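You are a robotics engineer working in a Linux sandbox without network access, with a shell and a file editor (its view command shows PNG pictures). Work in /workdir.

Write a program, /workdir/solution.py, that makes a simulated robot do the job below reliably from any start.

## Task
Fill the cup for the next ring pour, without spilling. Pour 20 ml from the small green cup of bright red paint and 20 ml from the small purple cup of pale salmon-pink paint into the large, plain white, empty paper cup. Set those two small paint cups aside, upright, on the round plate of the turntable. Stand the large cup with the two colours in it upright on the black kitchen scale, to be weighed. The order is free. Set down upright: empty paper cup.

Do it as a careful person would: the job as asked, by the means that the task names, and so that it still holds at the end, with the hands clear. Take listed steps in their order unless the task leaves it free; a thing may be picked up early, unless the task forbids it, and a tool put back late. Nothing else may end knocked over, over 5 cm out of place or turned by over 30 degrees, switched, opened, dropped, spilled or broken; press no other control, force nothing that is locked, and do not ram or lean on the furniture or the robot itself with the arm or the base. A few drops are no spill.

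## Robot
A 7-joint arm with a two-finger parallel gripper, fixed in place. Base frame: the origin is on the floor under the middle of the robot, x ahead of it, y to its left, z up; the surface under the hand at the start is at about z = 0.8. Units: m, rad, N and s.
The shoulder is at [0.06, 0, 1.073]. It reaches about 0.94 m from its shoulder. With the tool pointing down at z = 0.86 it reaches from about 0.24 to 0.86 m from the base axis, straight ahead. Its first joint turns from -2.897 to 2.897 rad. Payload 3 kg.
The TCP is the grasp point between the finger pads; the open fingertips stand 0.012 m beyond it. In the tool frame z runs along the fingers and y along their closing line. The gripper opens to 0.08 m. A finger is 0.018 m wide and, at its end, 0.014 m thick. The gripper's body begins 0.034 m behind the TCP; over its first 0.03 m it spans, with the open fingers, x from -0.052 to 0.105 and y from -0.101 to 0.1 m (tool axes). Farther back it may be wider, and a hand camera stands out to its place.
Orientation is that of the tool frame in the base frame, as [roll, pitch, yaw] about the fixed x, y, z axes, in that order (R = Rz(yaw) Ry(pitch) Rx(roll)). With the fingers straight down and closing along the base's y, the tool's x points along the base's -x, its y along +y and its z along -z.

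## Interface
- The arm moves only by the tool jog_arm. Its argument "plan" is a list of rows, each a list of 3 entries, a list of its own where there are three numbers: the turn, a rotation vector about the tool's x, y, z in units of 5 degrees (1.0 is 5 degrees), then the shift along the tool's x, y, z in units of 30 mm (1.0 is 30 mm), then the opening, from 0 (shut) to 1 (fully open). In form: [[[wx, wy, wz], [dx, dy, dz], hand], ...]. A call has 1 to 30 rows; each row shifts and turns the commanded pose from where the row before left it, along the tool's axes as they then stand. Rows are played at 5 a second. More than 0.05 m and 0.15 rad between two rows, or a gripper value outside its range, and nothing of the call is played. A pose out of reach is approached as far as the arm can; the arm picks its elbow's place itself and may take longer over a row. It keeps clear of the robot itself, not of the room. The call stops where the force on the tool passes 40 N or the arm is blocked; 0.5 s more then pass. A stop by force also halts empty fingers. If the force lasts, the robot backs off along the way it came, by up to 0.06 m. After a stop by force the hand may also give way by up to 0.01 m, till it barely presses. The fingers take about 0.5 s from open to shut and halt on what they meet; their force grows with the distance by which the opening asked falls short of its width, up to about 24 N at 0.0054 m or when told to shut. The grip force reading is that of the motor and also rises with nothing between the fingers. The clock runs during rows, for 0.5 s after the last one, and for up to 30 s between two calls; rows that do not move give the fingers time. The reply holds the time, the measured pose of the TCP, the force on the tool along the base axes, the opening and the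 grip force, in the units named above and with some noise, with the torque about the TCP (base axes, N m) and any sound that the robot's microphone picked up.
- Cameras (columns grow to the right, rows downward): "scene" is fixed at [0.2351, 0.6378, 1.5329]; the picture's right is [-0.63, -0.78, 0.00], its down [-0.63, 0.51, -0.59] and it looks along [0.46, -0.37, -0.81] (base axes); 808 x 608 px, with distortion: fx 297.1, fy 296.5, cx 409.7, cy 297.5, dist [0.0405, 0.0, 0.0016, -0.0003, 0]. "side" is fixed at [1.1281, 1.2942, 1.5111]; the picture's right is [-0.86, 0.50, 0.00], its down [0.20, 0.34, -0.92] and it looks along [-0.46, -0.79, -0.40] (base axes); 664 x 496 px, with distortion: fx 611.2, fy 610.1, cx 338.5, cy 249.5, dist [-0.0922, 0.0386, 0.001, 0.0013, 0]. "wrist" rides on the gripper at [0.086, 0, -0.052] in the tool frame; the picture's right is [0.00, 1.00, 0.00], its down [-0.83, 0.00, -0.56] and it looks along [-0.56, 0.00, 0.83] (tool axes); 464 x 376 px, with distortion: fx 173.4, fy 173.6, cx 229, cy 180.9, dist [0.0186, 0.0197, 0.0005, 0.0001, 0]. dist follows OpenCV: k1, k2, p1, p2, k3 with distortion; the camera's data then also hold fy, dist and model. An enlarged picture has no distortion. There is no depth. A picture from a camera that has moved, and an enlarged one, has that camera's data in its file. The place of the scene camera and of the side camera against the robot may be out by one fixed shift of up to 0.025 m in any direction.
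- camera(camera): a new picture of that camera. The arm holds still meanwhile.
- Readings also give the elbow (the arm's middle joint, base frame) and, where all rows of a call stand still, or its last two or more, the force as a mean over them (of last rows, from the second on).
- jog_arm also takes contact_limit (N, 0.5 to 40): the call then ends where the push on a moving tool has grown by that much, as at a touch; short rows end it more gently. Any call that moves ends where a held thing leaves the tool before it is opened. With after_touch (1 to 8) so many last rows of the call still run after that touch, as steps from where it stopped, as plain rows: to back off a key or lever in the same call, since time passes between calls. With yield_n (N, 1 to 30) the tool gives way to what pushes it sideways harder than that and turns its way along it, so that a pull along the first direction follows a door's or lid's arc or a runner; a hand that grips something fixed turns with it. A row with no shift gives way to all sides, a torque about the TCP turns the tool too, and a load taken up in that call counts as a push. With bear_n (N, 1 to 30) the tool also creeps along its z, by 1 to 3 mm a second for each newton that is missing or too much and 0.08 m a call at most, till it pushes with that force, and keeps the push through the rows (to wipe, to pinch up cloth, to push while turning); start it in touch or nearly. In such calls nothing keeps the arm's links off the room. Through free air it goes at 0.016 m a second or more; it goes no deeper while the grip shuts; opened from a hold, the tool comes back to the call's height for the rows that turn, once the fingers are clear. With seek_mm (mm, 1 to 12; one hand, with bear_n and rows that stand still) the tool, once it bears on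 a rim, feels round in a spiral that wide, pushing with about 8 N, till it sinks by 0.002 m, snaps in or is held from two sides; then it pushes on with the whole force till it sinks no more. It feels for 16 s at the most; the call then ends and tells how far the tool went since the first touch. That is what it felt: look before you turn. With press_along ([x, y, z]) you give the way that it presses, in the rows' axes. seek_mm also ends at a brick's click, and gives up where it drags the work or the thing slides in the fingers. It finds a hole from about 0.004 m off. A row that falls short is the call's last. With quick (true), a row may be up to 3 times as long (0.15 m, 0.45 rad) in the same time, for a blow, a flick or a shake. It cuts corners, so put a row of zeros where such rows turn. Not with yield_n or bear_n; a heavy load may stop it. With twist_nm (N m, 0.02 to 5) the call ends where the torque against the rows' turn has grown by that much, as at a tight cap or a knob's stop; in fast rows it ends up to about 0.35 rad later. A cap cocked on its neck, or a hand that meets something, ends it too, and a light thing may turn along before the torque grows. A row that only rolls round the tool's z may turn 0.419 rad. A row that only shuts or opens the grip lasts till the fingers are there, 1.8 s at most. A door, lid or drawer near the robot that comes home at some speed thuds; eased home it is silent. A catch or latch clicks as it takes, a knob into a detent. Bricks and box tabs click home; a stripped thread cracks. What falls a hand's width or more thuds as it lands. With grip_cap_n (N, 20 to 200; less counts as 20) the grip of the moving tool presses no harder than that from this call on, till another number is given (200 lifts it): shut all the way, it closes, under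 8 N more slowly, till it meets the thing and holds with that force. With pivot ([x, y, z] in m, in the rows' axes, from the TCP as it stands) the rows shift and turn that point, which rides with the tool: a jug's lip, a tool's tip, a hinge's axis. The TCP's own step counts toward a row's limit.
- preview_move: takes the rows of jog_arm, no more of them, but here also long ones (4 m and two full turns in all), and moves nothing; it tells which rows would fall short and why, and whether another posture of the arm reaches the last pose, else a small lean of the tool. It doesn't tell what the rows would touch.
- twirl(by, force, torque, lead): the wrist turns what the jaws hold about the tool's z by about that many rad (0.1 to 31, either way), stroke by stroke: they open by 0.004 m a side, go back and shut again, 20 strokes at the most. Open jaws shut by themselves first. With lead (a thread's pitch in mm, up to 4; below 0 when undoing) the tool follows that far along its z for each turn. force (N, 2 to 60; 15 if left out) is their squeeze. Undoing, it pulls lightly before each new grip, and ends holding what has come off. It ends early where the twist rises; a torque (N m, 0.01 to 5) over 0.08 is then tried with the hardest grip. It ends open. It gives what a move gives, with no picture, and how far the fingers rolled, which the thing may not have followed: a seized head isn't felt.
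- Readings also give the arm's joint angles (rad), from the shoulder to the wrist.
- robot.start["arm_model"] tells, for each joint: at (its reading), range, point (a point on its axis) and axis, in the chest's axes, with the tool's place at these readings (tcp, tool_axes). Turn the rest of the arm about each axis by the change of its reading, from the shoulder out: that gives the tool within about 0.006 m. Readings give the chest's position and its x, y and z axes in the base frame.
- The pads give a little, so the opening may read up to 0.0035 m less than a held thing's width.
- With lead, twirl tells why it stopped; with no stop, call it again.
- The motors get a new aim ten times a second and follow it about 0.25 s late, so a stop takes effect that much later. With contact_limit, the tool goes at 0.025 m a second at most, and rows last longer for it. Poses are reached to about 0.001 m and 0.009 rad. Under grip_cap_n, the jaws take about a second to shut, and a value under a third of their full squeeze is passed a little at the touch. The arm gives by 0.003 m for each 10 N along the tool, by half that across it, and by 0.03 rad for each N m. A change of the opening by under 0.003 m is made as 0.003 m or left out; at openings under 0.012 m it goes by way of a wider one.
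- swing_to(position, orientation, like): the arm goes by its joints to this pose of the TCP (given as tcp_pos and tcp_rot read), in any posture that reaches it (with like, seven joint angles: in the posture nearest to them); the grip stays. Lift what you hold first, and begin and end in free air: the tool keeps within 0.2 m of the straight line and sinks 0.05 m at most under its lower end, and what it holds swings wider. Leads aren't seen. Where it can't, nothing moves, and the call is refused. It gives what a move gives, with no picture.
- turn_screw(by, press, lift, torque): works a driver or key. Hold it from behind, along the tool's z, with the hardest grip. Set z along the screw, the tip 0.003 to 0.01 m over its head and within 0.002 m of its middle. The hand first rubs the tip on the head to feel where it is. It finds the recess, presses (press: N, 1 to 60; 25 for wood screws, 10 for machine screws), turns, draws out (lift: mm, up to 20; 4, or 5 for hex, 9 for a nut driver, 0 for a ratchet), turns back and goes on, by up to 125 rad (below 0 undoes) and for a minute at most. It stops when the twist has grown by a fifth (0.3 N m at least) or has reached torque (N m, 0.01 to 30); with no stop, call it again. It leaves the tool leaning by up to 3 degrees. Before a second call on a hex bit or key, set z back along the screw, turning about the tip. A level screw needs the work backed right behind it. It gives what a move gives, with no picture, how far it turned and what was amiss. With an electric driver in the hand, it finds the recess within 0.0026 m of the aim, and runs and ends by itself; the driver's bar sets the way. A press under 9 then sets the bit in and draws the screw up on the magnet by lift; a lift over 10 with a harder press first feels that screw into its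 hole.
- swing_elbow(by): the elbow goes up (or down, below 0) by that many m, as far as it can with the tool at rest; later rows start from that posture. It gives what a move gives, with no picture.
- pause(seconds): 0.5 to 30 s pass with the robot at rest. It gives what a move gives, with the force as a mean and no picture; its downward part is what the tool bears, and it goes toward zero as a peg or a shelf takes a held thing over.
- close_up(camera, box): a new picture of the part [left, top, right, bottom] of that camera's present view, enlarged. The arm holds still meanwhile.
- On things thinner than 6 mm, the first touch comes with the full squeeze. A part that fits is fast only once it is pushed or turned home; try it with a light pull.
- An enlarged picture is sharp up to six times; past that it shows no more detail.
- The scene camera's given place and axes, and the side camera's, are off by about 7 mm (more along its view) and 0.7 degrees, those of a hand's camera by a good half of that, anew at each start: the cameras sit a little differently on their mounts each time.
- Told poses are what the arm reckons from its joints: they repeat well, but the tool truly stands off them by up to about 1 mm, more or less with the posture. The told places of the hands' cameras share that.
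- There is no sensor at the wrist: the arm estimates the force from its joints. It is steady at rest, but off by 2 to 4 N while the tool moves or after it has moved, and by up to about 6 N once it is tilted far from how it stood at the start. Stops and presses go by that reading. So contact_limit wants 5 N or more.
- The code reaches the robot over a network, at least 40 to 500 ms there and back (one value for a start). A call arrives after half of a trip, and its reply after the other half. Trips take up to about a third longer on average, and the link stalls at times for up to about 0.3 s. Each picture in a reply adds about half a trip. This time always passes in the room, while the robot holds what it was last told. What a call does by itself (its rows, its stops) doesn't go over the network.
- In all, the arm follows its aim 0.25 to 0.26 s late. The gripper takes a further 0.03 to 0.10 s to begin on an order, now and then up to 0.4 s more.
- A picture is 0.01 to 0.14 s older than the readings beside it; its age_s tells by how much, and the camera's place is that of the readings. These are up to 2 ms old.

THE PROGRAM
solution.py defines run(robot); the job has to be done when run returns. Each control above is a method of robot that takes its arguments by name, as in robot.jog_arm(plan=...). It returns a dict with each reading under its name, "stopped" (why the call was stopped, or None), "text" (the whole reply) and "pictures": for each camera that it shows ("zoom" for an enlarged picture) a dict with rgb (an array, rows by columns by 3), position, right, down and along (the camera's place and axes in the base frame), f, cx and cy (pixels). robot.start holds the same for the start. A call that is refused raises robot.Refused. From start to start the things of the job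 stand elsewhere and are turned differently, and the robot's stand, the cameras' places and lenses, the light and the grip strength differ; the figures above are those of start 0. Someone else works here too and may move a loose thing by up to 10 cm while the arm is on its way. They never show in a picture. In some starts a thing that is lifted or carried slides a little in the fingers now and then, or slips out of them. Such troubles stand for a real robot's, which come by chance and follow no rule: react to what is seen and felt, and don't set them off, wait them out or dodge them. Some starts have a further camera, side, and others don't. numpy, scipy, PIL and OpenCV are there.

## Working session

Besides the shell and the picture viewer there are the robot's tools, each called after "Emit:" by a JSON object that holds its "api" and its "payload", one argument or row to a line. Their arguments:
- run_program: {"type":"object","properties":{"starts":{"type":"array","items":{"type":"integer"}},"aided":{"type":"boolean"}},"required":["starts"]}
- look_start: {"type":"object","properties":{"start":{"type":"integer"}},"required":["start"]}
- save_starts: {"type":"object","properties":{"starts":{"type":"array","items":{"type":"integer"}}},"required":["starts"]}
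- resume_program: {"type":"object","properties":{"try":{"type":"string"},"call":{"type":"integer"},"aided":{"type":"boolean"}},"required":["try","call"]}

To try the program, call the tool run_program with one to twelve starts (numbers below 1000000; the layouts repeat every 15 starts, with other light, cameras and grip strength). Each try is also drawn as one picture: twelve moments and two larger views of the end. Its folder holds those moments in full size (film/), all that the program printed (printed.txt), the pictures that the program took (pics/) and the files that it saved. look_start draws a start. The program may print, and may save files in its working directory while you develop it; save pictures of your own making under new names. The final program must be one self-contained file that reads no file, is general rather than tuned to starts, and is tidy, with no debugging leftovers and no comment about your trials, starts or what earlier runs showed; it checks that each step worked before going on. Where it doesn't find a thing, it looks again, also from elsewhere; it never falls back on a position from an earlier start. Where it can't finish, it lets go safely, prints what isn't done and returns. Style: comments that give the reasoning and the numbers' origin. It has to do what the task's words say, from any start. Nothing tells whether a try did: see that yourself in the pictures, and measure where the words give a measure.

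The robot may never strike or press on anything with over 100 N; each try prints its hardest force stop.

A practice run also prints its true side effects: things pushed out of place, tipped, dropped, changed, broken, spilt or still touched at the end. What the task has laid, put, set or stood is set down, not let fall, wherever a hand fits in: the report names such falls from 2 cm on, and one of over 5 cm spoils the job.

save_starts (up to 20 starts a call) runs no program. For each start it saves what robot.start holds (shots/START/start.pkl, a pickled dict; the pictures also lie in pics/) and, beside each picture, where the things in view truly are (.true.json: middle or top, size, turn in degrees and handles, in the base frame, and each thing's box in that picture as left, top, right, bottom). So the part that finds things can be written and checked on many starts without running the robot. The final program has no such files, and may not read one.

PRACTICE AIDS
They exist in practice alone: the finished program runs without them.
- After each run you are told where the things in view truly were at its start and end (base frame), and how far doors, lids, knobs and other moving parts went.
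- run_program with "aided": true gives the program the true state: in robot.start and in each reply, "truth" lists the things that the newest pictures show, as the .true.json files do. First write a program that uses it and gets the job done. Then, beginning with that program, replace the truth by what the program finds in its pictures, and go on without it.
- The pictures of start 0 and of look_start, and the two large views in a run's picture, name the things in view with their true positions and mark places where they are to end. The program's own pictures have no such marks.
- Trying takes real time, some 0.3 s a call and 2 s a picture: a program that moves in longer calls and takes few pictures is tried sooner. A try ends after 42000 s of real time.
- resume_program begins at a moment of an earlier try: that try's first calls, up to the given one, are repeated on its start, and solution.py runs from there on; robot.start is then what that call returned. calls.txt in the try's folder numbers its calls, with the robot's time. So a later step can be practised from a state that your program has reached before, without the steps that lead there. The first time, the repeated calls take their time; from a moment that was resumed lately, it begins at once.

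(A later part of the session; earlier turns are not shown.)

```bash
cd /workdir && ls && wc -l src/*.py dev/*.py && cat dev/show.sh && cat src/00_head.py src/10_geometry.py src/15_hand.py src/20_picture.py src/30_things.py
```

```text
dev
pics
runs
shots
solution.py
src
start0
v
    8 src/00_head.py
   75 src/10_geometry.py
   37 src/15_hand.py
  129 src/20_picture.py
   82 src/30_things.py
  225 src/40_find.py
   44 src/45_display.py
   41 src/50_stereo.py
  139 src/60_arm.py
  145 src/70_plan.py
  302 src/80_job.py
   59 dev/base.py
    8 dev/build.py
   63 dev/collect.py
   13 dev/dbg.py
   39 dev/geo.py
   64 dev/glyphs.py
   35 dev/lib.py
   14 dev/mont.py
   34 dev/shape.py
   20 dev/shape2.py
 1576 total
#!/bin/bash
# show.sh run_dir [grep -v pattern]
grep -v "^[0-9]* *err" /workdir/runs/$1/log.txt | grep -Ev "${2:-survey}" | sed 's/the force on the tool changed.*got//; s/ cup of [a-z]* paint//; s/  */ /g; s/, /,/g' | awk '{k=$2; if(k==p && (k=="preview:"||k=="preview")) next; p=k; print}' | cut -c1-${3:-700}
from functools import partial

import cv2
import numpy as np
from scipy import ndimage
from scipy.optimize import least_squares
from scipy.spatial import cKDTree
from scipy.spatial.transform import Rotation
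# ------------------------------------------------------------------ geometry

UP = np.array([0.0, 0.0, 1.0])
DOWN = np.diag([-1.0, 1.0, -1.0])      # fingers down, camera on the robot's side
SHOULDER = np.array([0.06, 0.0, 1.073])


def rot(vector):
    return Rotation.from_rotvec(vector).as_matrix()


def rotvec(matrix):
    return Rotation.from_matrix(matrix).as_rotvec()


def wrap(angle, low=-np.pi):
    return (angle - low) % (2 * np.pi) + low


def unit(vectors):
    return vectors / np.linalg.norm(vectors, axis=-1, keepdims=True)


def heading(angle):
    return np.stack([np.cos(angle), np.sin(angle), np.zeros_like(angle)], -1)


def bearing(point):
    return np.arctan2(point[1] - SHOULDER[1], point[0] - SHOULDER[0])


def span(a, b=SHOULDER):
    """Level distance between points."""
    return np.linalg.norm((np.asarray(a) - b)[..., :2], axis=-1)


def at_height(point, z):
    return np.array([point[0], point[1], z])


def tool(yaw, pitch=0.0):
    """Tool axes with a level closing line. The camera looks towards yaw;
    a positive pitch leans the hand that way too, which lifts the camera."""
    return rot(UP * yaw) @ rot([0.0, pitch, 0.0]) @ DOWN


class Pose:
    """A place p and axes R; pose @ pose chains them, pose(points) maps points."""

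    def __init__(self, p, R=np.eye(3)):
        self.p, self.R = np.array(p, float), np.array(R, float)

    def __matmul__(self, other):
        return Pose(self(other.p), self.R @ other.R)

    def __call__(self, points):
        return np.asarray(points) @ self.R.T + self.p

    def inverse(self):
        return Pose(-self.R.T @ self.p, self.R.T)

    def shifted(self, by):
        return Pose(self.p + by, self.R)

    @property
    def yaw(self):
        return np.arctan2(self.R[1, 0], self.R[0, 0])

    @property
    def tilt(self):
        return np.arccos(np.clip(self.R[2, 2], -1, 1))


def standing(point, yaw=0.0):
    return Pose(point, rot(UP * yaw))
# ------------------------------------------------------------------ the hand

CAMERA = np.array([0.086, 0.0, -0.052])     # the wrist camera, in tool axes
LOOK = np.array([-0.563, 0.0, 0.827])       # its line of sight
OPEN = 0.08


def hand_boxes(opening):
    """The hand as boxes (low corner, high corner) in tool axes. The sizes are
    those of the data sheet, and for the finger's flare those seen in pictures."""
    half = opening / 2
    finger = np.array([[[-width, half, low], [width, half + thickness, high]] for low, high, width, thickness in
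                       [(-0.005, 0.012, 0.009, 0.014), (-0.012, -0.005, 0.009, 0.019),
                        (-0.019, -0.012, 0.010, 0.023), (-0.036, -0.019, 0.011, 0.027)]])
    body = [[[-0.022, -0.101, -0.105], [0.022, 0.101, -0.034]],
            [[-0.052, -0.017, -0.105], [-0.02, 0.017, -0.044]],
            [[0.02, -0.014, -0.105], [0.108, 0.014, -0.052]],       # camera and stalk
            [[-0.05, -0.05, -0.27], [0.05, 0.05, -0.105]]]          # wrist
    return np.concatenate([finger, np.sort(finger * [1, -1, 1], axis=1), body])


def corners(boxes):
    """The eight corners of each box."""
    pick = np.indices((2, 2, 2)).reshape(3, -1).T
    return boxes[:, pick, [0, 1, 2]]


def gap(boxes, points):
    """The least distance between the boxes and each of the points."""
    outside = np.maximum(boxes[:, None, 0] - points, points - boxes[:, None, 1])
    return np.linalg.norm(np.maximum(outside, 0), axis=-1).min(0)


def hand_outlines(opening):
    """The convex parts that stand in the wrist camera's view: fingers and body."""
    parts = np.maximum(corners(hand_boxes(opening)), [-1, -1, CAMERA[2]])
    return [parts[:4].reshape(-1, 3), parts[4:8].reshape(-1, 3), parts[8]]
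# ------------------------------------------------------------------ pictures


def told_eye(data):
    return Pose(data["position"], np.array([data["right"], data["down"], data["along"]], float).T)


def mounted(error):
    return Pose(error[:3], rot(error[3:]))


class Picture:
    """A picture, with its camera's lens in data and its camera's pose in eye."""

    def __init__(self, data, eye):
        self.data, self.eye = data, eye
        self.rgb = np.array(data["rgb"], np.float32)
        self.size = np.array(self.rgb.shape[1::-1])

    def depth(self, points):
        return (np.asarray(points) - self.eye.p) @ self.eye.R[:, 2]

    def project(self, points):
        return lens(self.data, self.eye.inverse()(points))

    def sample(self, image, pixels):
        """Values of an image of this size at pixels; NaN outside it."""
        flat = np.asarray(pixels, np.float32).reshape(-1, pixels.shape[-2], 2)
        values = cv2.remap(image, flat, None, cv2.INTER_LINEAR, borderValue=(np.nan,) * 3)
        return values.reshape(pixels.shape[:-1] + image.shape[2:])

    def colours(self, points):
        return self.sample(self.rgb, self.project(points))

    def hide(self, parts):
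        """Blanks what convex parts, given by their corners, cover."""
        covered = np.zeros(self.rgb.shape[:2], np.uint8)
        for points in parts:
            hull = cv2.convexHull(np.clip(self.project(points), -2e4, 2e4).astype(np.int32))
            cv2.fillConvexPoly(covered, hull, 1)
        self.rgb[covered > 0] = np.nan
        return self


def lens(data, local):
    """Pixels of points that are given in the camera's axes (OpenCV's model)."""
    z = np.maximum(local[..., 2], 1e-3)
    x, y = local[..., 0] / z, local[..., 1] / z
    if data.get("dist") is not None:
        k1, k2, p1, p2, k3 = data["dist"]
        r = np.minimum(x * x + y * y, 4.0)      # the polynomial holds no farther out
        gain = 1 + r * (k1 + r * (k2 + r * k3))
        x, y = (x * gain + 2 * p1 * x * y + p2 * (r + 2 * x * x),
                y * gain + 2 * p2 * x * y + p1 * (r + 2 * y * y))
    return np.stack([data["f"] * x + data["cx"], data.get("fy", data["f"]) * y + data["cy"]], -1)


def grid(frame, half_x, half_y, step):
    """Points of the frame's xy plane, as an image with rows along y."""
    nx, ny = round(half_x / step), round(half_y / step)
    x, y = np.meshgrid(np.arange(-nx, nx + 1) * step, np.arange(-ny, ny + 1) * step)
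    return frame(np.stack([x, y, np.zeros_like(x)], -1))


def blur(image, sigma):
    return cv2.GaussianBlur(image, (0, 0), sigma)


def whiteness(rgb, sigma):
    """The log of the weakest colour: high on white paper, low on paint and printed walls."""
    return np.log(blur(rgb, sigma).min(-1) + 15)


def across(picture, outline):
    """A closed outline's pixels, and at each the step in pixels for a metre outward."""
    pixels = picture.project(outline)
    along = unit(np.roll(pixels, -1, 0) - np.roll(pixels, 1, 0))
    normal = np.c_[along[:, 1], -along[:, 0]]
    normal *= np.sign(np.sum(normal * (pixels - pixels.mean(0))))
    return pixels, normal * (picture.data["f"] / picture.depth(outline))[:, None]


class Mark:
    """A closed line on a cup that is whiter at one offset (outward, in metres) than
    at others. use picks the points that count; near_side only those facing the camera."""

    def __init__(self, points, light, darks, use=True, near_side=False):
        self.points, self.light, self.darks, self.near_side = points, light, darks, near_side
        self.use = np.broadcast_to(use, len(points))

    def shown(self, picture, pose):
        facing = np.sum(unit(self.points * [1, 1, 0]) * unit(pose.inverse()(picture.eye.p) - self.points), 1)
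        return self.use & (facing > 0.3 if self.near_side else True)

    def strength(self, picture, image, pixels, outward):
        light = picture.sample(image, pixels + outward * self.light)
        steps = np.array([light - picture.sample(image, pixels + outward * dark) for dark in self.darks])
        return steps.min(0) + 0.05 * np.clip(steps.sum(0), -1, 1)


class Trace:
    """Where a mark shows within reach of where a cup's pose puts it."""

    def __init__(self, picture, mark, pose, reach):
        self.mark = mark
        pixels, self.outward = across(picture, pose(mark.points))
        offsets = np.arange(-reach, reach + 1e-6, 0.0002)[:, None]
        lines = pixels[:, None] + self.outward[:, None] * offsets
        strength = mark.strength(picture, whiteness(picture.rgb, 0.8), lines, self.outward[:, None])
        self.shown = mark.shown(picture, pose) & np.isfinite(strength[:, len(offsets) // 2])
        strength = ndimage.uniform_filter1d(np.nan_to_num(strength, nan=-1.0), 5, axis=1)
        # Of two clear peaks the nearer one wins, since the background has edges too.
        peak = (strength > 0.025) & (strength == ndimage.maximum_filter1d(strength, 7, axis=1))
        rating = np.where(peak, np.minimum(strength, 0.1) - 15 * np.abs(offsets.T), -1)
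        self.pixels = lines[np.arange(len(lines)), rating.argmax(1)]
        self.found = self.shown & peak.any(1)

    def misses(self, pixels):
        """How far, in metres, the mark's projected points lie off what was found."""
        return np.sum((pixels - self.pixels) * self.outward, 1) / np.sum(self.outward ** 2, 1) * self.found

    def hits(self, pixels):
        """How many of them lie on it, to 0.6 mm."""
        return np.sum(self.found & (np.abs(self.misses(pixels)) < 0.0006))


def robust_fit(misses, start):
    """Least squares over misses in metres that gives up on those far over 0.4 mm."""
    return least_squares(lambda x: 1000 * misses(x), start, loss="cauchy", f_scale=0.4, x_scale="jac").x
# ------------------------------------------------------------------ the things
# Their sizes and colours were measured on enlarged wrist pictures.

TABLE = 0.8
PAN = TABLE + 0.018                 # top of the scale
PLATE = TABLE + 0.07                # top of the turntable
PLATE_RADIUS = 0.144
SCALE_HALF = (0.109, 0.084)         # the scale's frame: x leads away from the display
LCD_MIDDLE, LCD_HALF = np.array([-0.0865, 0.0, 0.0]), (0.0125, 0.0303)
PAN_MIDDLE = np.array([0.018, 0.0, 0.0])


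def circle(radius, z=0.0, count=72):
    return heading(np.arange(count) * 2 * np.pi / count) * np.reshape(radius, (-1, 1)) + UP * z


def rectangle(half, count):
    """Points on a rectangle's sides, short of its corners, and their outward normals."""
    run = np.linspace(-0.8, 0.8, count)[:, None]
    normals = heading(np.arange(4) * np.pi / 2)
    points = [(n + run * np.cross(UP, n)) * [*half, 0] for n in normals]
    return np.concatenate(points), np.repeat(normals, count, 0)


class Cup:
    """A kind of cup. Its frame lies in the middle of its foot, x towards the spout.
    foot, roll: the radii of the foot and of the rim's rolled edge; radii: of the rim
    in mm, evenly all round; smeared: the arc in degrees where paint hides its white;
    paint: the range of the paint's saturation; wall: a test for the wall's colour."""

    def __init__(self, name, height, foot, roll, radii, smeared=(0, 0), paint=None, wall=None):
        self.name, self.height, self.foot, self.paint, self.wall = name, height, foot, paint, wall
        degrees = np.arange(72) * 5
        self.radii = np.interp(degrees, np.arange(len(radii)) * 360 / len(radii), radii, period=360) / 1000
        self.rim = circle(self.radii, height)
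        self.white = (degrees < smeared[0]) | (degrees >= smeared[1])
        self.normals = unit(np.cross(np.roll(self.rim, -1, 0) - np.roll(self.rim, 1, 0), UP))
        self.top = UP * height
        # From afar the rolled rim is a light line. Close by it lies in
        # the hand's shadow, and only its edges against the cup itself can be relied on;
        # on a printed cup so can the white band round the foot.
        self.far_marks = [Mark(self.rim, 0.0, (-0.002, 0.002), self.white)]
        middle = self.rim - UP * 0.0003
        self.near_marks = [Mark(middle, 0.0006 - roll, (-0.0006 - roll,))]
        if wall:
            self.near_marks += [Mark(middle, roll - 0.0006, (roll + 0.0006,), near_side=True),
                                Mark(circle(foot, 0.003) + [0.001, 0, 0], 0.0006, (-0.0006,), near_side=True)]

    def shell(self, levels=6):
        """Points all over the outer wall."""
        foot = circle(self.foot)
        return np.concatenate([foot + (self.rim - foot) * t for t in np.linspace(0, 1, levels)])[::2]

    def has_paint(self, rgb):
        """Both paints are of a pure red hue (green and blue alike); they differ in
        saturation. Rose and magenta are bluer than that, and gold is yellower."""
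        r, g, b = np.moveaxis(rgb + 1, -1, 0)
        saturation, hue = 1 - g / r, (b - g) / np.maximum(r - g, 1)
        return (r > 50) & (saturation > self.paint[0]) & (saturation < self.paint[1]) & (np.abs(hue) < 0.15)


def is_green(rgb):
    r, g, b = np.moveaxis(rgb + 3, -1, 0)
    return (r < 0.88 * g) & (b < 0.95 * g)


def is_purple(rgb):
    r, g, b = np.moveaxis(rgb + 3, -1, 0)
    return (r > 1.12 * g) & (b > g) & (r < 1.6 * b)


BIG = Cup("large white cup", 0.0845, 0.030, 0.0008, [41.7])
RED = Cup("green cup of red paint", 0.055, 0.0205, 0.0012,
          [36.7, 34.4, 31.9, 29.2, 26.8, 26.2, 26.9, 27.2, 27.2, 27.0, 26.8, 26.6,
           26.5, 26.4, 26.4, 26.5, 26.7, 27.0, 27.3, 27.7, 28.0, 28.2, 28.4, 28.3,
           28.0, 27.5, 27.0, 26.3, 25.2, 23.9, 22.4, 21.5, 23.6, 26.1, 29.3, 33.7],
          smeared=(160, 240), paint=(0.72, 1.01), wall=is_green)
SALMON = Cup("purple cup of salmon paint", 0.055, 0.0205, 0.0012,
             [40.7, 38.2, 34.7, 30.8, 27.3, 24.7, 23.1, 23.5, 24.2, 25.1, 26.0, 26.7,
              27.1, 27.2, 27.1, 26.9, 26.5, 26.1, 25.7, 25.3, 25.0, 24.8, 24.7, 24.7,
              24.8, 24.9, 25.0, 25.2, 25.3, 25.3, 25.1, 24.4, 24.1, 27.5, 32.2, 37.4],
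             smeared=(105, 195), paint=(0.33, 0.62), wall=is_purple)
```

```bash
cd /workdir && cat src/40_find.py src/45_display.py src/50_stereo.py
```

```text
# ------------------------------------------------------------------ finding


class Plane:
    """A picture redrawn as from straight above: true to scale at the middle's height."""

    WAYS = 16

    def __init__(self, picture, middle, half, step):
        self.step = step
        self.points = grid(Pose(middle), half, half, step)
        self.rgb = picture.colours(self.points)
        self.light = whiteness(self.rgb, 0.6)

    def beside(self, image, offset):
        """For each place, the image's value at that offset from it."""
        shift = np.float32([[1, 0, -offset[0] / self.step], [0, 1, -offset[1] / self.step]])
        return cv2.warpAffine(image, shift, image.shape[1::-1], borderValue=(np.nan,) * 3)

    def line(self, way):
        """Up to 1 where a thin light line crosses this way."""
        sides = [self.beside(self.light, way * reach) for reach in (-0.0025, 0.0025)]
        return np.clip((self.light - np.maximum(*sides)) / 0.06, -0.3, 1)

    def edge(self, way):
        """Up to 1 where it gets lighter this way, down to -1 where it gets darker."""
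        ahead, behind = (self.beside(self.light, way * self.step * k) for k in (1, -1))
        return np.clip((ahead - behind) / 0.25, -1, 1)

    def match(self, response, points, ways, yaws):
        """For each place: a pattern's best mean response over the yaws, and that yaw."""
        margin = int(np.linalg.norm(points[:, :2], axis=1).max() / self.step) + 2
        angles = np.arange(self.WAYS) * 2 * np.pi / self.WAYS
        maps = [np.pad(np.nan_to_num(response(way)), margin) for way in heading(angles)]
        rows, columns = self.light.shape
        totals = np.zeros((len(yaws), rows, columns), np.float32)
        for total, yaw in zip(totals, yaws):
            offsets = np.rint(standing(np.zeros(3), yaw)(points) / self.step).astype(int) + margin
            which = np.rint((np.arctan2(ways[:, 1], ways[:, 0]) + yaw) / angles[1]).astype(int) % self.WAYS
            for (x, y, _), k in zip(offsets, which):
                total += maps[k][y:y + rows, x:x + columns]
        return totals.max(0) / len(points), np.asarray(yaws)[totals.argmax(0)]

    def mean(self, image, radius):
        """The mean over a disc round each place; what isn't seen counts as 0."""
        size = 2 * round(radius / self.step) + 1
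        disc = cv2.getStructuringElement(cv2.MORPH_ELLIPSE, (size, size)).astype(np.float32)
        return cv2.filter2D(np.nan_to_num(image.astype(np.float32)), -1, disc / disc.sum())

    def peaks(self, score, least, apart=0.04):
        """Rows and columns of the score's peaks, the highest first."""
        rows, columns = np.nonzero((score > least) & (score == ndimage.maximum_filter(score, apart / self.step)))
        return sorted(zip(rows, columns), key=lambda at: -score[at])


def turns(count):
    return np.arange(count) * 2 * np.pi / count


def spot_big(picture, middle, half):
    """A light ring round a colourless hollow. Like the other spot functions it
    gives (score, pose) for likely places within half of the middle."""
    plane = Plane(picture, at_height(middle, middle[2] + BIG.height), half, 0.0015)
    ring = np.max([plane.match(plane.line, BIG.rim * size, BIG.normals, [0.0])[0]
                   for size in (0.96, 1.0, 1.04)], 0)       # the told camera place may be 4 % out
    tint = np.ptp(plane.rgb, axis=-1) / (plane.rgb.max(-1) + 10)
    score = ring * plane.mean(tint < 0.25, 0.035)
    return [(score[at], Pose(plane.points[at] - BIG.top)) for at in plane.peaks(score, 0.25)]


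def wall_share(picture, cup, foot):
    """How much of the wall that faces the camera has the cup's colour."""
    facing = heading(np.arctan2(*(picture.eye.p - foot)[1::-1]) + np.linspace(-0.7, 0.7, 9))
    wall = np.array([foot + UP * z + facing * (cup.foot + 0.08 * z) for z in np.linspace(0.008, 0.04, 6)])
    return cup.wall(picture.colours(wall)).mean()


def spot_small(cup, picture, middle, half):
    """A disc of the paint's colour, no larger than the cup, over a wall of the cup's colour."""
    plane = Plane(picture, at_height(middle, middle[2] + cup.height), half, 0.002)
    paint = cup.has_paint(plane.rgb)
    disc = plane.mean(paint, 0.022) - np.maximum(plane.mean(paint, 0.05) - 0.3, 0)
    feet = [(disc[at], plane.points[at] - cup.top) for at in plane.peaks(disc, 0.3)]
    return [(score * (0.3 + wall_share(picture, cup, foot)), Pose(foot)) for score, foot in feet]


def spot_plate(picture, middle, half):
    """A smooth disc with streaks that run outwards along its border."""
    plane = Plane(picture, middle, half, 0.003)
    ways = circle(1.0)
    sideways = np.cross(UP, ways)

    def change(way):
        return np.abs(plane.edge(way))

    def mean_change(radius, directions):
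        return plane.match(change, ways * radius, directions, [0.0])[0]

    streaks = blur(mean_change(0.9 * PLATE_RADIUS, sideways) - mean_change(0.9 * PLATE_RADIUS, ways), 1)
    smooth = 1 - plane.mean(np.maximum(change(ways[0]), change(ways[18])) > 0.25, 0.7 * PLATE_RADIUS)
    score = (3 * streaks + 0.5 * mean_change(PLATE_RADIUS, ways)) * smooth ** 4
    return [(score[at], Pose(plane.points[at])) for at in plane.peaks(score, 0.15, 0.2)]


def spot_scale(picture, middle, half):
    """A dark rectangle with the light display at one end."""
    plane = Plane(picture, middle, half, 0.003)
    (case, outwards), (lcd, inwards) = rectangle(SCALE_HALF, 6), rectangle(LCD_HALF, 6)
    score, yaw = plane.match(plane.edge, np.r_[case, lcd + LCD_MIDDLE], np.r_[outwards, -inwards], turns(90))
    return [(score[at], standing(plane.points[at], yaw[at])) for at in plane.peaks(score, 0.45, 0.2)]


def fit_marks(picture, marks, place, start, slack=None):
    """Fits place(x), a cup's pose, to the picture. slack says how far x may stray
    from start at the price of one miss of a millimetre. Gives the pose and the
    share of the marks in view that bears it out."""
    x = np.array(start, float)
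    weight = 0 if slack is None else 0.001 / np.array(slack)

    def pixels(y):
        return [picture.project(place(y)(mark.points)) for mark in marks]

    for reach in (0.003, 0.002, 0.0014):
        traces = [Trace(picture, mark, place(x), reach) for mark in marks]
        x = robust_fit(lambda y: np.concatenate([*map(Trace.misses, traces, pixels(y)), (y - start) * weight]), x)
    return place(x), sum(map(Trace.hits, traces, pixels(x))) / max(sum(t.shown.sum() for t in traces), 40)


def confirm_cup(marks, picture, pose):
    """A standing cup's pose, made finer; None if the cup isn't within 3 mm of there."""
    pose, share = fit_marks(picture, marks, lambda x: standing([x[0], x[1], pose.p[2]], x[2]),
                            [*pose.p[:2], pose.yaw], [0.01, 0.01, 0.3])
    if share < 0.8: log("share", round(share, 2))  # DBG
    return pose if share > 0.55 else None


def measure_cup(cup, picture, near):
    """The pose of a cup that stands within 2 cm of near; None if it isn't there.
    The right cup scores over 0.7, its neighbours and the painting under 0.4."""
    plane = Plane(picture, near + cup.top, 0.07, 0.001)
    yaws = [0.0] if cup is BIG else turns(60)
    score, yaw = plane.match(plane.line, cup.rim[cup.white], cup.normals[cup.white], yaws)
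    if cup is not BIG:
        score *= plane.mean(cup.has_paint(plane.rgb), 0.018)
    score[span(plane.points, near) > 0.02] = 0
    at = np.unravel_index(score.argmax(), score.shape)
    if score[at] < 0.7: log("score", cup.name, round(score[at], 2))  # DBG
    if score[at] < 0.45:
        return None
    return confirm_cup(cup.far_marks, picture, standing(plane.points[at] - cup.top, yaw[at]))


def measure_scale(picture, near):
    """The scale's pose, from the edges of its case and above all of its display."""
    found = spot_scale(picture, at_height(near, PAN), 0.2)
    if not found or found[0][0] < 0.65:
        return None
    rough = found[0][1]
    (case, outwards), (lcd, inwards) = rectangle(SCALE_HALF, 6), rectangle(LCD_HALF, 12)
    points, ways = np.r_[case, lcd + LCD_MIDDLE], np.r_[outwards, -inwards]
    offsets = np.linspace(-0.005, 0.005, 41)
    light = picture.colours(rough(points[:, None] + ways[:, None] * offsets[:, None]))[..., 1]
    rise = np.nan_to_num(ndimage.gaussian_filter1d(light, 2, axis=1, order=1))
    edges = points + ways * offsets[rise.argmax(1), None]
    x = robust_fit(lambda x: np.sum((standing([*x[:2], 0], x[2])(points) - edges) * ways, 1), np.zeros(3))
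    return rough @ standing([*x[:2], 0], x[2])


def measure_plate(picture, near):
    found = spot_plate(picture, at_height(near, PLATE), 0.26)
    return found[0][1] if found and found[0][0] > 0.42 else None


def trace_big(picture, near):
    """The large cup's rim in a picture whose camera may be well out of place."""
    found = spot_big(picture, near, 0.09)
    if not found:
        return None
    pose, share = fit_marks(picture, BIG.far_marks, Pose, found[0][1].p)
    return Trace(picture, BIG.far_marks[0], pose, 0.0014) if share > 0.6 else None


def fit_mount(views, near):
    """The camera's true mount and the large cup's place, from (picture, trace) pairs;
    and the least share of the rim that agrees with them in any picture."""
    def pixels(x):
        rim = BIG.rim + at_height(x[6:], TABLE)
        return [lens(picture.data, (told_eye(picture.data) @ mounted(x[:6])).inverse()(rim)) for picture, _ in views]

    def misses(x):
        # The mount is right to about 5 mm and 0.01 rad: these weigh as 0.5 mm misses.
        return np.concatenate([trace.misses(seen) for (_, trace), seen in zip(views, pixels(x))]
                              + [0.1 * x[:3], 0.05 * x[3:6]])

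    x = robust_fit(misses, least_squares(misses, np.r_[np.zeros(6), near[:2]]).x)
    share = min(trace.hits(seen) / trace.shown.sum() for (_, trace), seen in zip(views, pixels(x)))
    return mounted(x[:6]), at_height(x[6:], TABLE), share


def measure_grip(cup, picture, hand, guess):
    """How a held cup sits in the hand (its pose in tool axes); None if it isn't seen.
    Between the flat pads it can slide, swing about their closing line and spin:
    those are tried coarsely first, then the best tries are fitted finely."""
    def place(x):
        return hand @ Pose(x[:3], rot(x[3:6])) @ guess @ standing(np.zeros(3), x[6])

    image = whiteness(picture.rgb, 0.0006 * picture.data["f"] / picture.depth(place(np.zeros(7))(cup.top)))
    slides = grid(Pose([0, 0, 0.005], rot([np.pi / 2, 0, 0])), 0.009, 0.012, 0.0015).reshape(-1, 1, 3)
    tries = []
    for swing in np.arange(-0.4, 0.41, 0.04):
        for spin in [0.0] if cup is BIG else np.arange(-0.3, 0.31, 0.15):
            pose, strengths = place(np.r_[0, 0, 0, 0, swing, 0, spin]), []
            for mark in cup.near_marks:
                shown, points = mark.shown(picture, pose), pose(mark.points)
                if shown.any():
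                    pixels = picture.project(points[shown] + slides @ hand.R.T)
                    strengths.append(mark.strength(picture, image, pixels, across(picture, points)[1][shown]))
            scores = np.clip(np.nan_to_num(np.hstack(strengths)) / 0.12, -0.5, 1).mean(1)
            tries.append((scores.max(), np.r_[slides[scores.argmax(), 0], 0, swing, 0, spin]))
    starts = [np.zeros(7)] + [start for _, start in sorted(tries, key=lambda entry: -entry[0])[:3]]
    slack = [0.005, 0.003, 0.005, 0.03, 0.1, 0.03, 0.01 if cup is BIG else 0.1]
    fits = [fit_marks(picture, cup.near_marks, place, start, slack) for start in starts]
    pose, share = max(fits, key=lambda fit: fit[1] + 0.08 * (fit is fits[0]))     # no change is likeliest
    d = (hand.inverse() @ pose); log("grip", np.round([f[1] for f in fits], 2), (1000 * (d(cup.top) - guess(cup.top))).round(1), np.degrees(rotvec(d.R @ guess.R.T)).round(1))  # DBG
    return hand.inverse() @ pose if share > 0.6 else None
# ------------------------------------------------------------------ the display

# The scale's digits as they show in an enlarged picture, in cells of 1.225 mm.
DIGITS = """
...::::.......:::......::::......::::........:::...::::::::.....:::....::::::::....::::......::::...
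..+####:....:+##+....:+####+...:+####+......:###:..+######+...:+###+..:########:.:+####+...:+####+..
.+##++##:..+####+....+##++##+..+#+++##+.....+###:..+#+:::::..:##++##+.:+++++###:.+#+::##+..+##++##:.
.+#+..+#+..++:+#+...:##:..+##.:##:..+#+....:#+##:..+#:.......+#+..:+:.......+#+.:##:..+##.:##:..+#+.
:##:..+#+..:..+#+....::...+##..::...+#+...:#+:##:..##:.:....:##:...........:##:.:##:..:##.:##:..:##:
:##:..:##.....+#+........:+#+......:##+...+#::##:.:##+###+..:##::++:.......+#:...+#+::+#+.:##:..:##:
:##:..:##:....+#+.......:+##:....:###+...:#+.:##:.:#######+.:#######:.....+#+:....+####+..:##+.:+##:
:##:..:##:....+#+......:+##:.....:###+:..+#:.:##:.:++:..+##::##+::###....:##:....:##++##:..+#######:
:##:..:##:....+#+.....:###:........:+#+.+#+:::##:.......:##::##:..:##:...:##:...:##:..:##:..+##++##:
:##:..+##.....+#+....:+#+:.....::...:##:+########+......:##::##:..:##:...+#+....:##:..:##:......:##:
.##:..+#+.....+#+....+#+:.....:##:..:##:++++++##++:##:..:##:.+#+..:##:..:##:....:##:..:##:.:+:..+#+.
.+##++##:..+++###++::###+++++::###++##+......:##:.:###++##+..:##++##+...:##:.....##+::+#+:.+##++##:.
..+####+...########::########:.:#####+:......:##:..:#####+:...+####+:...:##:.....:######:..:#####+..
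...:+::....::::::::.:::::::::....:++:.........::.....::::......::+:......::........:+:::.....:+::...
"""
FIELD_HALF, FIELD_STEP = (0.0141, 0.0098), 0.001225 / 2
FIELD = Pose(LCD_MIDDLE + [0.0025, 0.0101, 0.0], [[0, -1, 0], [-1, 0, 0], [0, 0, -1]])   # left of the "g"


def number_patterns():
    """0 to 99 as they fill the field: the text is centred, so one digit stands midway."""
    art = np.float32([[".:+#".index(mark) for mark in row] for row in DIGITS.split()])
    digits = np.hsplit(cv2.resize(art, None, fx=2, fy=2, interpolation=cv2.INTER_CUBIC), 10)
    texts = [np.hstack([digits[int(d)] for d in str(number)]) for number in range(100)]
    return [np.pad(text, ((1, 2), (23 - text.shape[1] // 2, 21 - text.shape[1] // 2))) for text in texts]


PATTERNS = number_patterns()


def read_grams(picture, scale):
    """The number on the display, or None unless one pattern clearly fits best."""
    slack = 0.004                    # for the error of the scale's pose
    grey = picture.colours(grid(scale @ FIELD, FIELD_HALF[0] + slack, FIELD_HALF[1] + slack, FIELD_STEP))[..., 1]
    if np.isnan(grey).mean() > 0.3:
        return None
    ink = -np.nan_to_num(grey, nan=np.nanmedian(grey))
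    fits = np.array([cv2.matchTemplate(ink, pattern, cv2.TM_CCOEFF_NORMED).max() for pattern in PATTERNS])
    second, best = np.argsort(fits)[-2:]
    return int(best) if fits[best] > 0.84 and fits[best] - fits[second] > 0.025 else None
# ------------------------------------------------------------------ what stands around


def raised_points(main, others):
    """Points on whatever stands above the table, from enlarged pictures taken a
    few centimetres apart. Each pixel gets the height at which the other pictures
    agree with it best. Only clear agreement counts, which leaves edges and rims."""
    heights = TABLE + np.arange(-2, 60) * 0.004
    width, rows = main.size
    u, v = np.meshgrid(np.arange(width), np.arange(rows))
    rays = np.stack([(u - main.data["cx"]), (v - main.data["cy"]), np.full(u.shape, main.data["f"])], -1)
    rays = rays @ main.eye.R.T
    rays /= np.maximum(-rays[..., 2:], 1)           # one metre down each
    frame = np.float32([[0, 0], [width, 0], [width, rows], [0, rows]]) * 0.8 + 20
    frame_rays = rays[frame[:, 1].astype(int), frame[:, 0].astype(int)]

    def detail(picture):
        """Faint and strong edges made alike, whatever the exposure."""
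        soft = blur(np.sqrt(picture.rgb), 1.3)
        soft -= 0.85 * blur(soft, 4)
        contrast = np.sqrt(blur(np.nan_to_num(soft - blur(soft, 4)) ** 2, 3).mean(-1, keepdims=True))
        return soft * 0.5 / (contrast + 0.3)

    own, details, costs = detail(main), [detail(other) for other in others], []
    for height in heights:
        marks, misfits = main.eye.p + frame_rays * (main.eye.p[2] - height), []
        for other, image in zip(others, details):
            warp = cv2.getPerspectiveTransform(np.float32(other.project(marks)), np.floor(frame))
            seen = cv2.warpPerspective(image, warp, (width, rows), borderValue=(np.nan,) * 3)
            misfits.append(blur(np.fmin(cv2.transform(cv2.absdiff(seen, own), np.ones((1, 3))), 3), 2))
        costs.append(np.sum(misfits, 0) - np.max(misfits, 0))      # one view may be blocked
    costs = np.array(costs)
    best, least = costs.argmin(0), costs.min(0)
    elsewhere = np.where(np.abs(np.arange(len(heights))[:, None, None] - best) > 4, costs, np.inf).min(0)
    clear = (least < 0.7 * elsewhere) & (elsewhere - least > 0.4) & (heights[best] > TABLE + 0.014)
    slope = np.linalg.norm(np.gradient(blur(np.sqrt(main.rgb), 0.8), axis=(0, 1)), axis=0).sum(-1)
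    clear &= slope > 0.35 * ndimage.maximum_filter(np.nan_to_num(slope), 21)    # the edge, not its halo
    points = main.eye.p + rays[clear] * (main.eye.p[2] - heights[best[clear], None])
    cells, counts = np.unique(np.rint(points / 0.004), axis=0, return_counts=True)
    points = cells[counts > 1] * 0.004
    return points[cKDTree(points).query_ball_point(points, 0.01, return_length=True) > 5]
```

```bash
cd /workdir && cat src/60_arm.py src/70_plan.py
```

```text
# ------------------------------------------------------------------ the arm

CARRY = TABLE + 0.2         # here a held cup passes over cups that stand on the turntable
TWIST = (-1.9, 3.45)        # the hand's yaw against the arm's bearing: the last joint's range


class Trouble(Exception):
    """A step has gone wrong or can't be done."""


class Dropped(Trouble):
    """The fingers have lost the cup."""


def unfold(pose):
    """A pose in the arm's own terms: bearing, distance, height, twist and two leans.
    The twist is cut where the last joint can't go, so no move passes through there."""
    _, _, z, w = Rotation.from_matrix(pose.R @ DOWN).as_quat()
    yaw = 2 * np.arctan2(z, w)
    twist = wrap(yaw - bearing(pose.p), np.mean(TWIST) - np.pi)
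    return np.r_[bearing(pose.p), span(pose.p), pose.p[2], twist, rotvec(rot(-UP * yaw) @ pose.R @ DOWN)[:2]]


def fold(terms):
    swing, distance, z, twist, roll, pitch = terms
    return Pose(at_height(SHOULDER, z) + distance * heading(swing),
                rot(UP * (swing + twist)) @ rot([roll, pitch, 0.0]) @ DOWN)


def way(start, goal, step):
    """Poses round the robot from start to goal, at most step (and 3 rad for each
    metre of it) apart, easing in and out so that paint doesn't slosh."""
    a, b = unfold(start), unfold(goal)
    d = b - a
    length = max(np.linalg.norm([d[0] * max(a[1], b[1]), d[1], d[2]]), np.linalg.norm([d[0] + d[3], *d[4:]]) / 3)
    count = int(np.ceil(length / step)) + 2
    speeds = np.minimum(np.minimum(np.arange(count), np.arange(count)[::-1]) + 1, 3)
    return [fold(a + d * t) for t in np.cumsum(speeds) / speeds.sum()]


def route(start, goal):
    """Stops on the way to a goal: up, across above everything on the table, and down.
    A wide turn of the hand is made within 0.66 of the shoulder, where all turns reach."""
    high = [Pose(at_height(pose.p, max(pose.p[2], CARRY)), pose.R) for pose in (start, goal)]
    near = [pose.shifted(-heading(bearing(pose.p)) * max(span(pose.p) - 0.66, 0)) for pose in high]
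    wide = np.linalg.norm(unfold(goal)[3:] - unfold(start)[3:]) > 0.5
    stops = [high[0]] + near * int(wide) + [high[1], goal]
    return [b for a, b in zip([start] + stops, stops) if np.abs(unfold(a) - unfold(b)).max() > 0.002]


def within_reach(pose):
    """From the arm's model: the wrist lies 0.207 behind the TCP and 0.088 to one
    side, and gets 0.719 from the shoulder. 0.01 is kept in hand."""
    offset = pose([0.0, 0.0, -0.207]) - SHOULDER
    along = offset @ pose.R[:, 2]
    aside = np.sqrt(offset @ offset - along ** 2) - 0.088
    return np.hypot(along, aside) < 0.709 and TWIST[0] < unfold(pose)[3] < TWIST[1]


class Arm:
    def __init__(self, robot):
        self.robot = robot
        self.note(robot.start)
        self.opening = min(robot.start["width"], OPEN)
        self.lens = robot.camera(camera="wrist")["pictures"]["wrist"]
        self.told = self.pose.inverse() @ told_eye(self.lens)
        self.mount = Pose(np.zeros(3))          # the true camera against the told one

    def note(self, reply):
        self.pose = Pose(reply["tcp_pos"], Rotation.from_euler("xyz", reply["tcp_rot"]).as_matrix())
        self.width, self.time = reply["width"], reply["time_s"]
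        self.reply = reply                      # DBG
        return reply

    def rows(self, poses):
        steps = [a.inverse() @ b for a, b in zip([self.pose] + poses, poses)]
        return [[(rotvec(s.R) / np.radians(5)).tolist(), (s.p / 0.03).tolist(), float(self.opening / OPEN)]
                for s in steps]

    def can_travel(self, goal, then=()):
        """The robot's own word on whether it gets to the goal, and on through further poses."""
        stops = [self.pose] + route(self.pose, goal)
        poses = [pose for a, b in zip(stops, stops[1:]) for pose in way(a, b, 0.3)[1:]] + [goal, *then]
        keep = np.unique(np.linspace(0, len(poses) - 1, 30).astype(int))
        try:
            text = self.robot.preview_move(plan=self.rows([poses[k] for k in keep]))["text"]
        except self.robot.Refused:
            log("preview refused")     # DBG
            return False
        if "every row is in reach" not in text: log("preview:", len(keep), text[18:110])  # DBG
        return "every row is in reach" in text

    def play(self, poses, **limits):
        """Gives the reason why the robot stopped early, if it did."""
        for first in range(0, len(poses), 30):
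            reply = self.note(self.robot.jog_arm(plan=self.rows(poses[first:first + 30]), **limits))
            if reply["stopped"]:
                log("stopped:", reply["stopped"], reply["contact_force"], self.pose.p, self.width)  # DBG
                return reply["stopped"]
        return None

    def move(self, goal, step=0.035):
        stopped = self.play(way(self.pose, goal, step))
        if stopped or np.linalg.norm(self.pose.p - goal.p) > 0.01:
            raise Trouble(f"a move fell short ({stopped or 'out of reach'})")

    def rise(self, z=CARRY):
        if self.pose.p[2] < z - 0.005:
            self.move(Pose(at_height(self.pose.p, z), self.pose.R), 0.025)

    def travel(self, goal):
        for stop in route(self.pose, goal):
            self.move(stop)

    def set_fingers(self, opening, **limits):
        self.opening = opening
        self.play([self.pose] * 3, **limits)

    def wait(self, seconds):
        self.note(self.robot.pause(seconds=seconds))

    def picture(self, box=None, blank=True):
        """A new wrist picture, or an enlarged part of it, with the hand blanked out."""
        if box is None:
            reply = self.robot.camera(camera="wrist")
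        else:
            reply = self.robot.close_up(camera="wrist", box=[int(edge) for edge in box])
        data = reply["pictures"]["wrist" if box is None else "zoom"]
        self.reply = {**self.reply, **reply}    # DBG
        picture = Picture(data, told_eye(data) @ self.mount)
        return picture.hide([self.pose(part) for part in hand_outlines(self.width) if blank])

    def zoom(self, point, radius, blank=True):
        """An enlarged picture of what lies within radius of the point."""
        local = (self.pose @ self.told @ self.mount).inverse()(point)
        size = np.array(self.lens["rgb"].shape[1::-1])
        half = max(self.lens["f"] * radius * np.linalg.norm(local) / local[2] ** 2, 25)
        middle = np.clip(lens(self.lens, local), 10, size - 10)
        return self.picture([*np.maximum(middle - half, 0), *np.minimum(middle + half, size)], blank)
# ------------------------------------------------------------------ planning

HOVER = 0.05        # above a grasp: the fingertips are clear of the rim, the camera sees all of it


def clearance(pose, opening, obstacles):
    """The least gap between the hand and the obstacles on its way straight down to pose."""
    near = obstacles[span(obstacles, pose.p) < 0.25]
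    local, up = pose.inverse()(near), UP @ pose.R
    boxes = hand_boxes(opening)
    return min(gap(boxes, local - up * lift).min(initial=1.0) for lift in (0.0, 0.015, 0.04, 0.08, 0.12))


def reachable_from_above(pose):
    return within_reach(pose) and within_reach(Pose(at_height(pose.p, CARRY), pose.R))


def pouring_hand(pose):
    """The best grasp for pouring from a small cup: the spout points away from the
    camera, so no finger is near the paint and the camera stays on top as the cup
    tips. Leaning back a little keeps the display in view for longer."""
    return Pose(pose.p + UP * (RED.height - 0.016), tool(pose.yaw, -0.1))


def ready_to_pour(grip):
    """Whether a cup sits in the hand about as in pouring_hand."""
    upright = grip.R[:, 2]
    return grip.R[0, 0] < -np.cos(0.3) and abs(upright[1]) < 0.15 and -0.3 < upright[0] < 0.06


def small_grasps(cup, pose):
    """(hand pose, opening, merit) for grasps round a small cup, the pads 16 mm under
    its rim, or 11 mm where the hand has to stay higher. A far cup needs a leaning
    hand; any grasp that isn't fit for pouring costs a second one."""
    for turn in turns(36):
        rim = standing(np.zeros(3), -turn)(cup.rim)
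        width = 2 * np.abs(rim[np.abs(rim[:, 0]) < 0.016, 1]).max()
        if width > OPEN - 0.008:
            continue
        for depth in (0.016, 0.011):
            hands = (Pose(pose.p + cup.top - UP * depth, tool(pose.yaw + turn, pitch))
                     for pitch in np.arange(-0.1, 0.75, 0.05))
            for hand in list(filter(reachable_from_above, hands))[:3]:
                merit = (0.004 * ready_to_pour(hand.inverse() @ pose) - 0.004 * unfold(hand)[5]
                         - 0.001 * abs(wrap(turn)) + 0.3 * depth - 0.1 * max(width - 0.058, 0))
                yield hand, min(width + 0.012, OPEN), merit


def big_grasps(pose):
    """The large cup is wider than the jaws: they pinch its wall 12 mm under the
    rim, where its radius is 0.0375, leaning as the wall does (0.14 rad)."""
    for turn in turns(16):
        for side in (-1, 1):
            hand = standing(pose.p, bearing(pose.p) + turn) @ Pose(
                [0.0, side * 0.0375, BIG.height - 0.012], rot([-side * 0.14, 0.0, 0.0]) @ DOWN)
            if reachable_from_above(hand):
                yield hand, 0.026, -0.002 * abs(wrap(turn))


def ranked_grasps(cup, pose, obstacles):
    """Grasps, the best first. A gap counts up to 8 mm, four times the error of the measures."""
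    local = pose.inverse()(obstacles)
    own_radius = np.interp(np.arctan2(local[:, 1], local[:, 0]), turns(72), cup.radii, period=2 * np.pi)
    others = obstacles[(span(local, 0) > own_radius + 0.008) | (local[:, 2] > cup.height + 0.02)]
    rated = []
    for hand, opening, merit in big_grasps(pose) if cup is BIG else small_grasps(cup, pose):
        # Where it is tight, the jaws open 2 mm less to each side.
        for narrower in (0.0, 0.004):
            room = clearance(hand, opening - narrower, others)
            if room > 0:
                rated.append((min(room, 0.008) + merit - 0.4 * narrower, hand, opening - narrower, room))
            if room > 0.008:
                break
    rated.sort(key=lambda entry: -entry[0])
    log("grasps", len(rated), [(round(r[3], 4), round(r[2], 3), np.round(unfold(r[1])[3:], 2).tolist()) for r in rated[:2]])  # DBG
    return [entry[1:3] for entry in rated]


def ranked_places(spots, grip, obstacles, for_pouring=False):
    """Poses for a held cup on one of the spots, the best first: room for the open
    hand, little twist, and if asked a turn at which it can be taken again for pouring."""
    rated = []
    for spot in spots:
        if len(obstacles) and span(obstacles, spot).min() < 0.07:
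            continue
        for yaw in turns(24):
            place = standing(spot, yaw)
            hands = [place @ grip.inverse()] + [pouring_hand(place)] * for_pouring
            if all(reachable_from_above(hand) for hand in hands):
                room = min(clearance(hand, OPEN, obstacles) for hand in hands)
                twist = max(abs(unfold(hand)[3] - 0.4) for hand in hands)
                if room > 0.005:
                    rated.append((min(room, 0.015) - 0.004 * twist - 0.05 * span(spot), place))
    return [place for _, place in sorted(rated, key=lambda entry: -entry[0])]


class PourPath:
    """The hand's pose for each tilt of a held cup that pours towards a heading."""

    # The lip stays this far past the large cup's middle. Then the foot, where a
    # clinging drop would fall off, is over the opening too.
    PAST_MIDDLE = 0.015

    def __init__(self, cup, grip, big, direction):
        self.cup, self.grip, self.big, self.direction = cup, grip, big, direction

    def __call__(self, tilt):
        axes = rot(UP * self.direction) @ rot([0.0, tilt, 0.0])
        lip = self.big.p + BIG.top + heading(self.direction) * self.PAST_MIDDLE
        cup = Pose(lip - axes @ self.cup.rim[0], axes)
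        cup = cup.shifted(UP * (lip[2] + 0.009 - cup(self.cup.shell()[:, None])[..., 2].min()))
        hand = cup @ self.grip.inverse()
        while gap(hand_boxes(0.05), hand.inverse()(self.big(BIG.rim))).min() < 0.009:
            hand = hand.shifted(UP * 0.0005)
        return hand

    def free_view(self, tilt, scale, camera):
        """By how much, in rad, the display's digits clear all that could hide them."""
        hand = self(tilt)
        eye = (hand @ camera).inverse()
        digits = eye(grid(scale @ FIELD, *FIELD_HALF, 0.007).reshape(-1, 3))
        digits = digits[:, :2] / np.maximum(digits[:, 2:], 1e-3)
        margins = [np.min([1.1, 0.9] - np.abs(digits))]            # the picture's border
        parts = [hand(part) for part in hand_outlines(0.05)]
        for part in parts + [(hand @ self.grip)(self.cup.shell(2)), self.big(BIG.shell(2))]:
            local = eye(part)
            hull = cv2.convexHull(np.float32(1000 * local[:, :2] / np.maximum(local[:, 2:], 1e-3)))
            margins.append(min(-cv2.pointPolygonTest(hull, point.tolist(), True) for point in 1000 * digits) / 1000)
        return min(margins)


POUR_TILTS = np.radians([0, 20, 35, 50, 65, 78])     # at 78 degrees the cups run empty


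def ranked_pours(cup, grip, big, scale, camera):
    """Ways to pour with the display in view; the freest view at a steep tilt first."""
    rated = []
    for direction in scale.yaw + np.radians(np.arange(-90, 91, 5)):
        path = PourPath(cup, grip, big, direction)
        views = [path.free_view(tilt, scale, camera) for tilt in POUR_TILTS[1:]]
        if min(views[:3]) > 0 and all(within_reach(path(tilt)) for tilt in POUR_TILTS):
            rated.append((min(views[:4]) + 0.5 * views[4], path))
    rated.sort(key=lambda entry: -entry[0])
    log("pours", [(round(v, 2), round(np.degrees(wrap(p.direction - scale.yaw)))) for v, p in rated[:4]])  # DBG
    return [path for _, path in rated]
```

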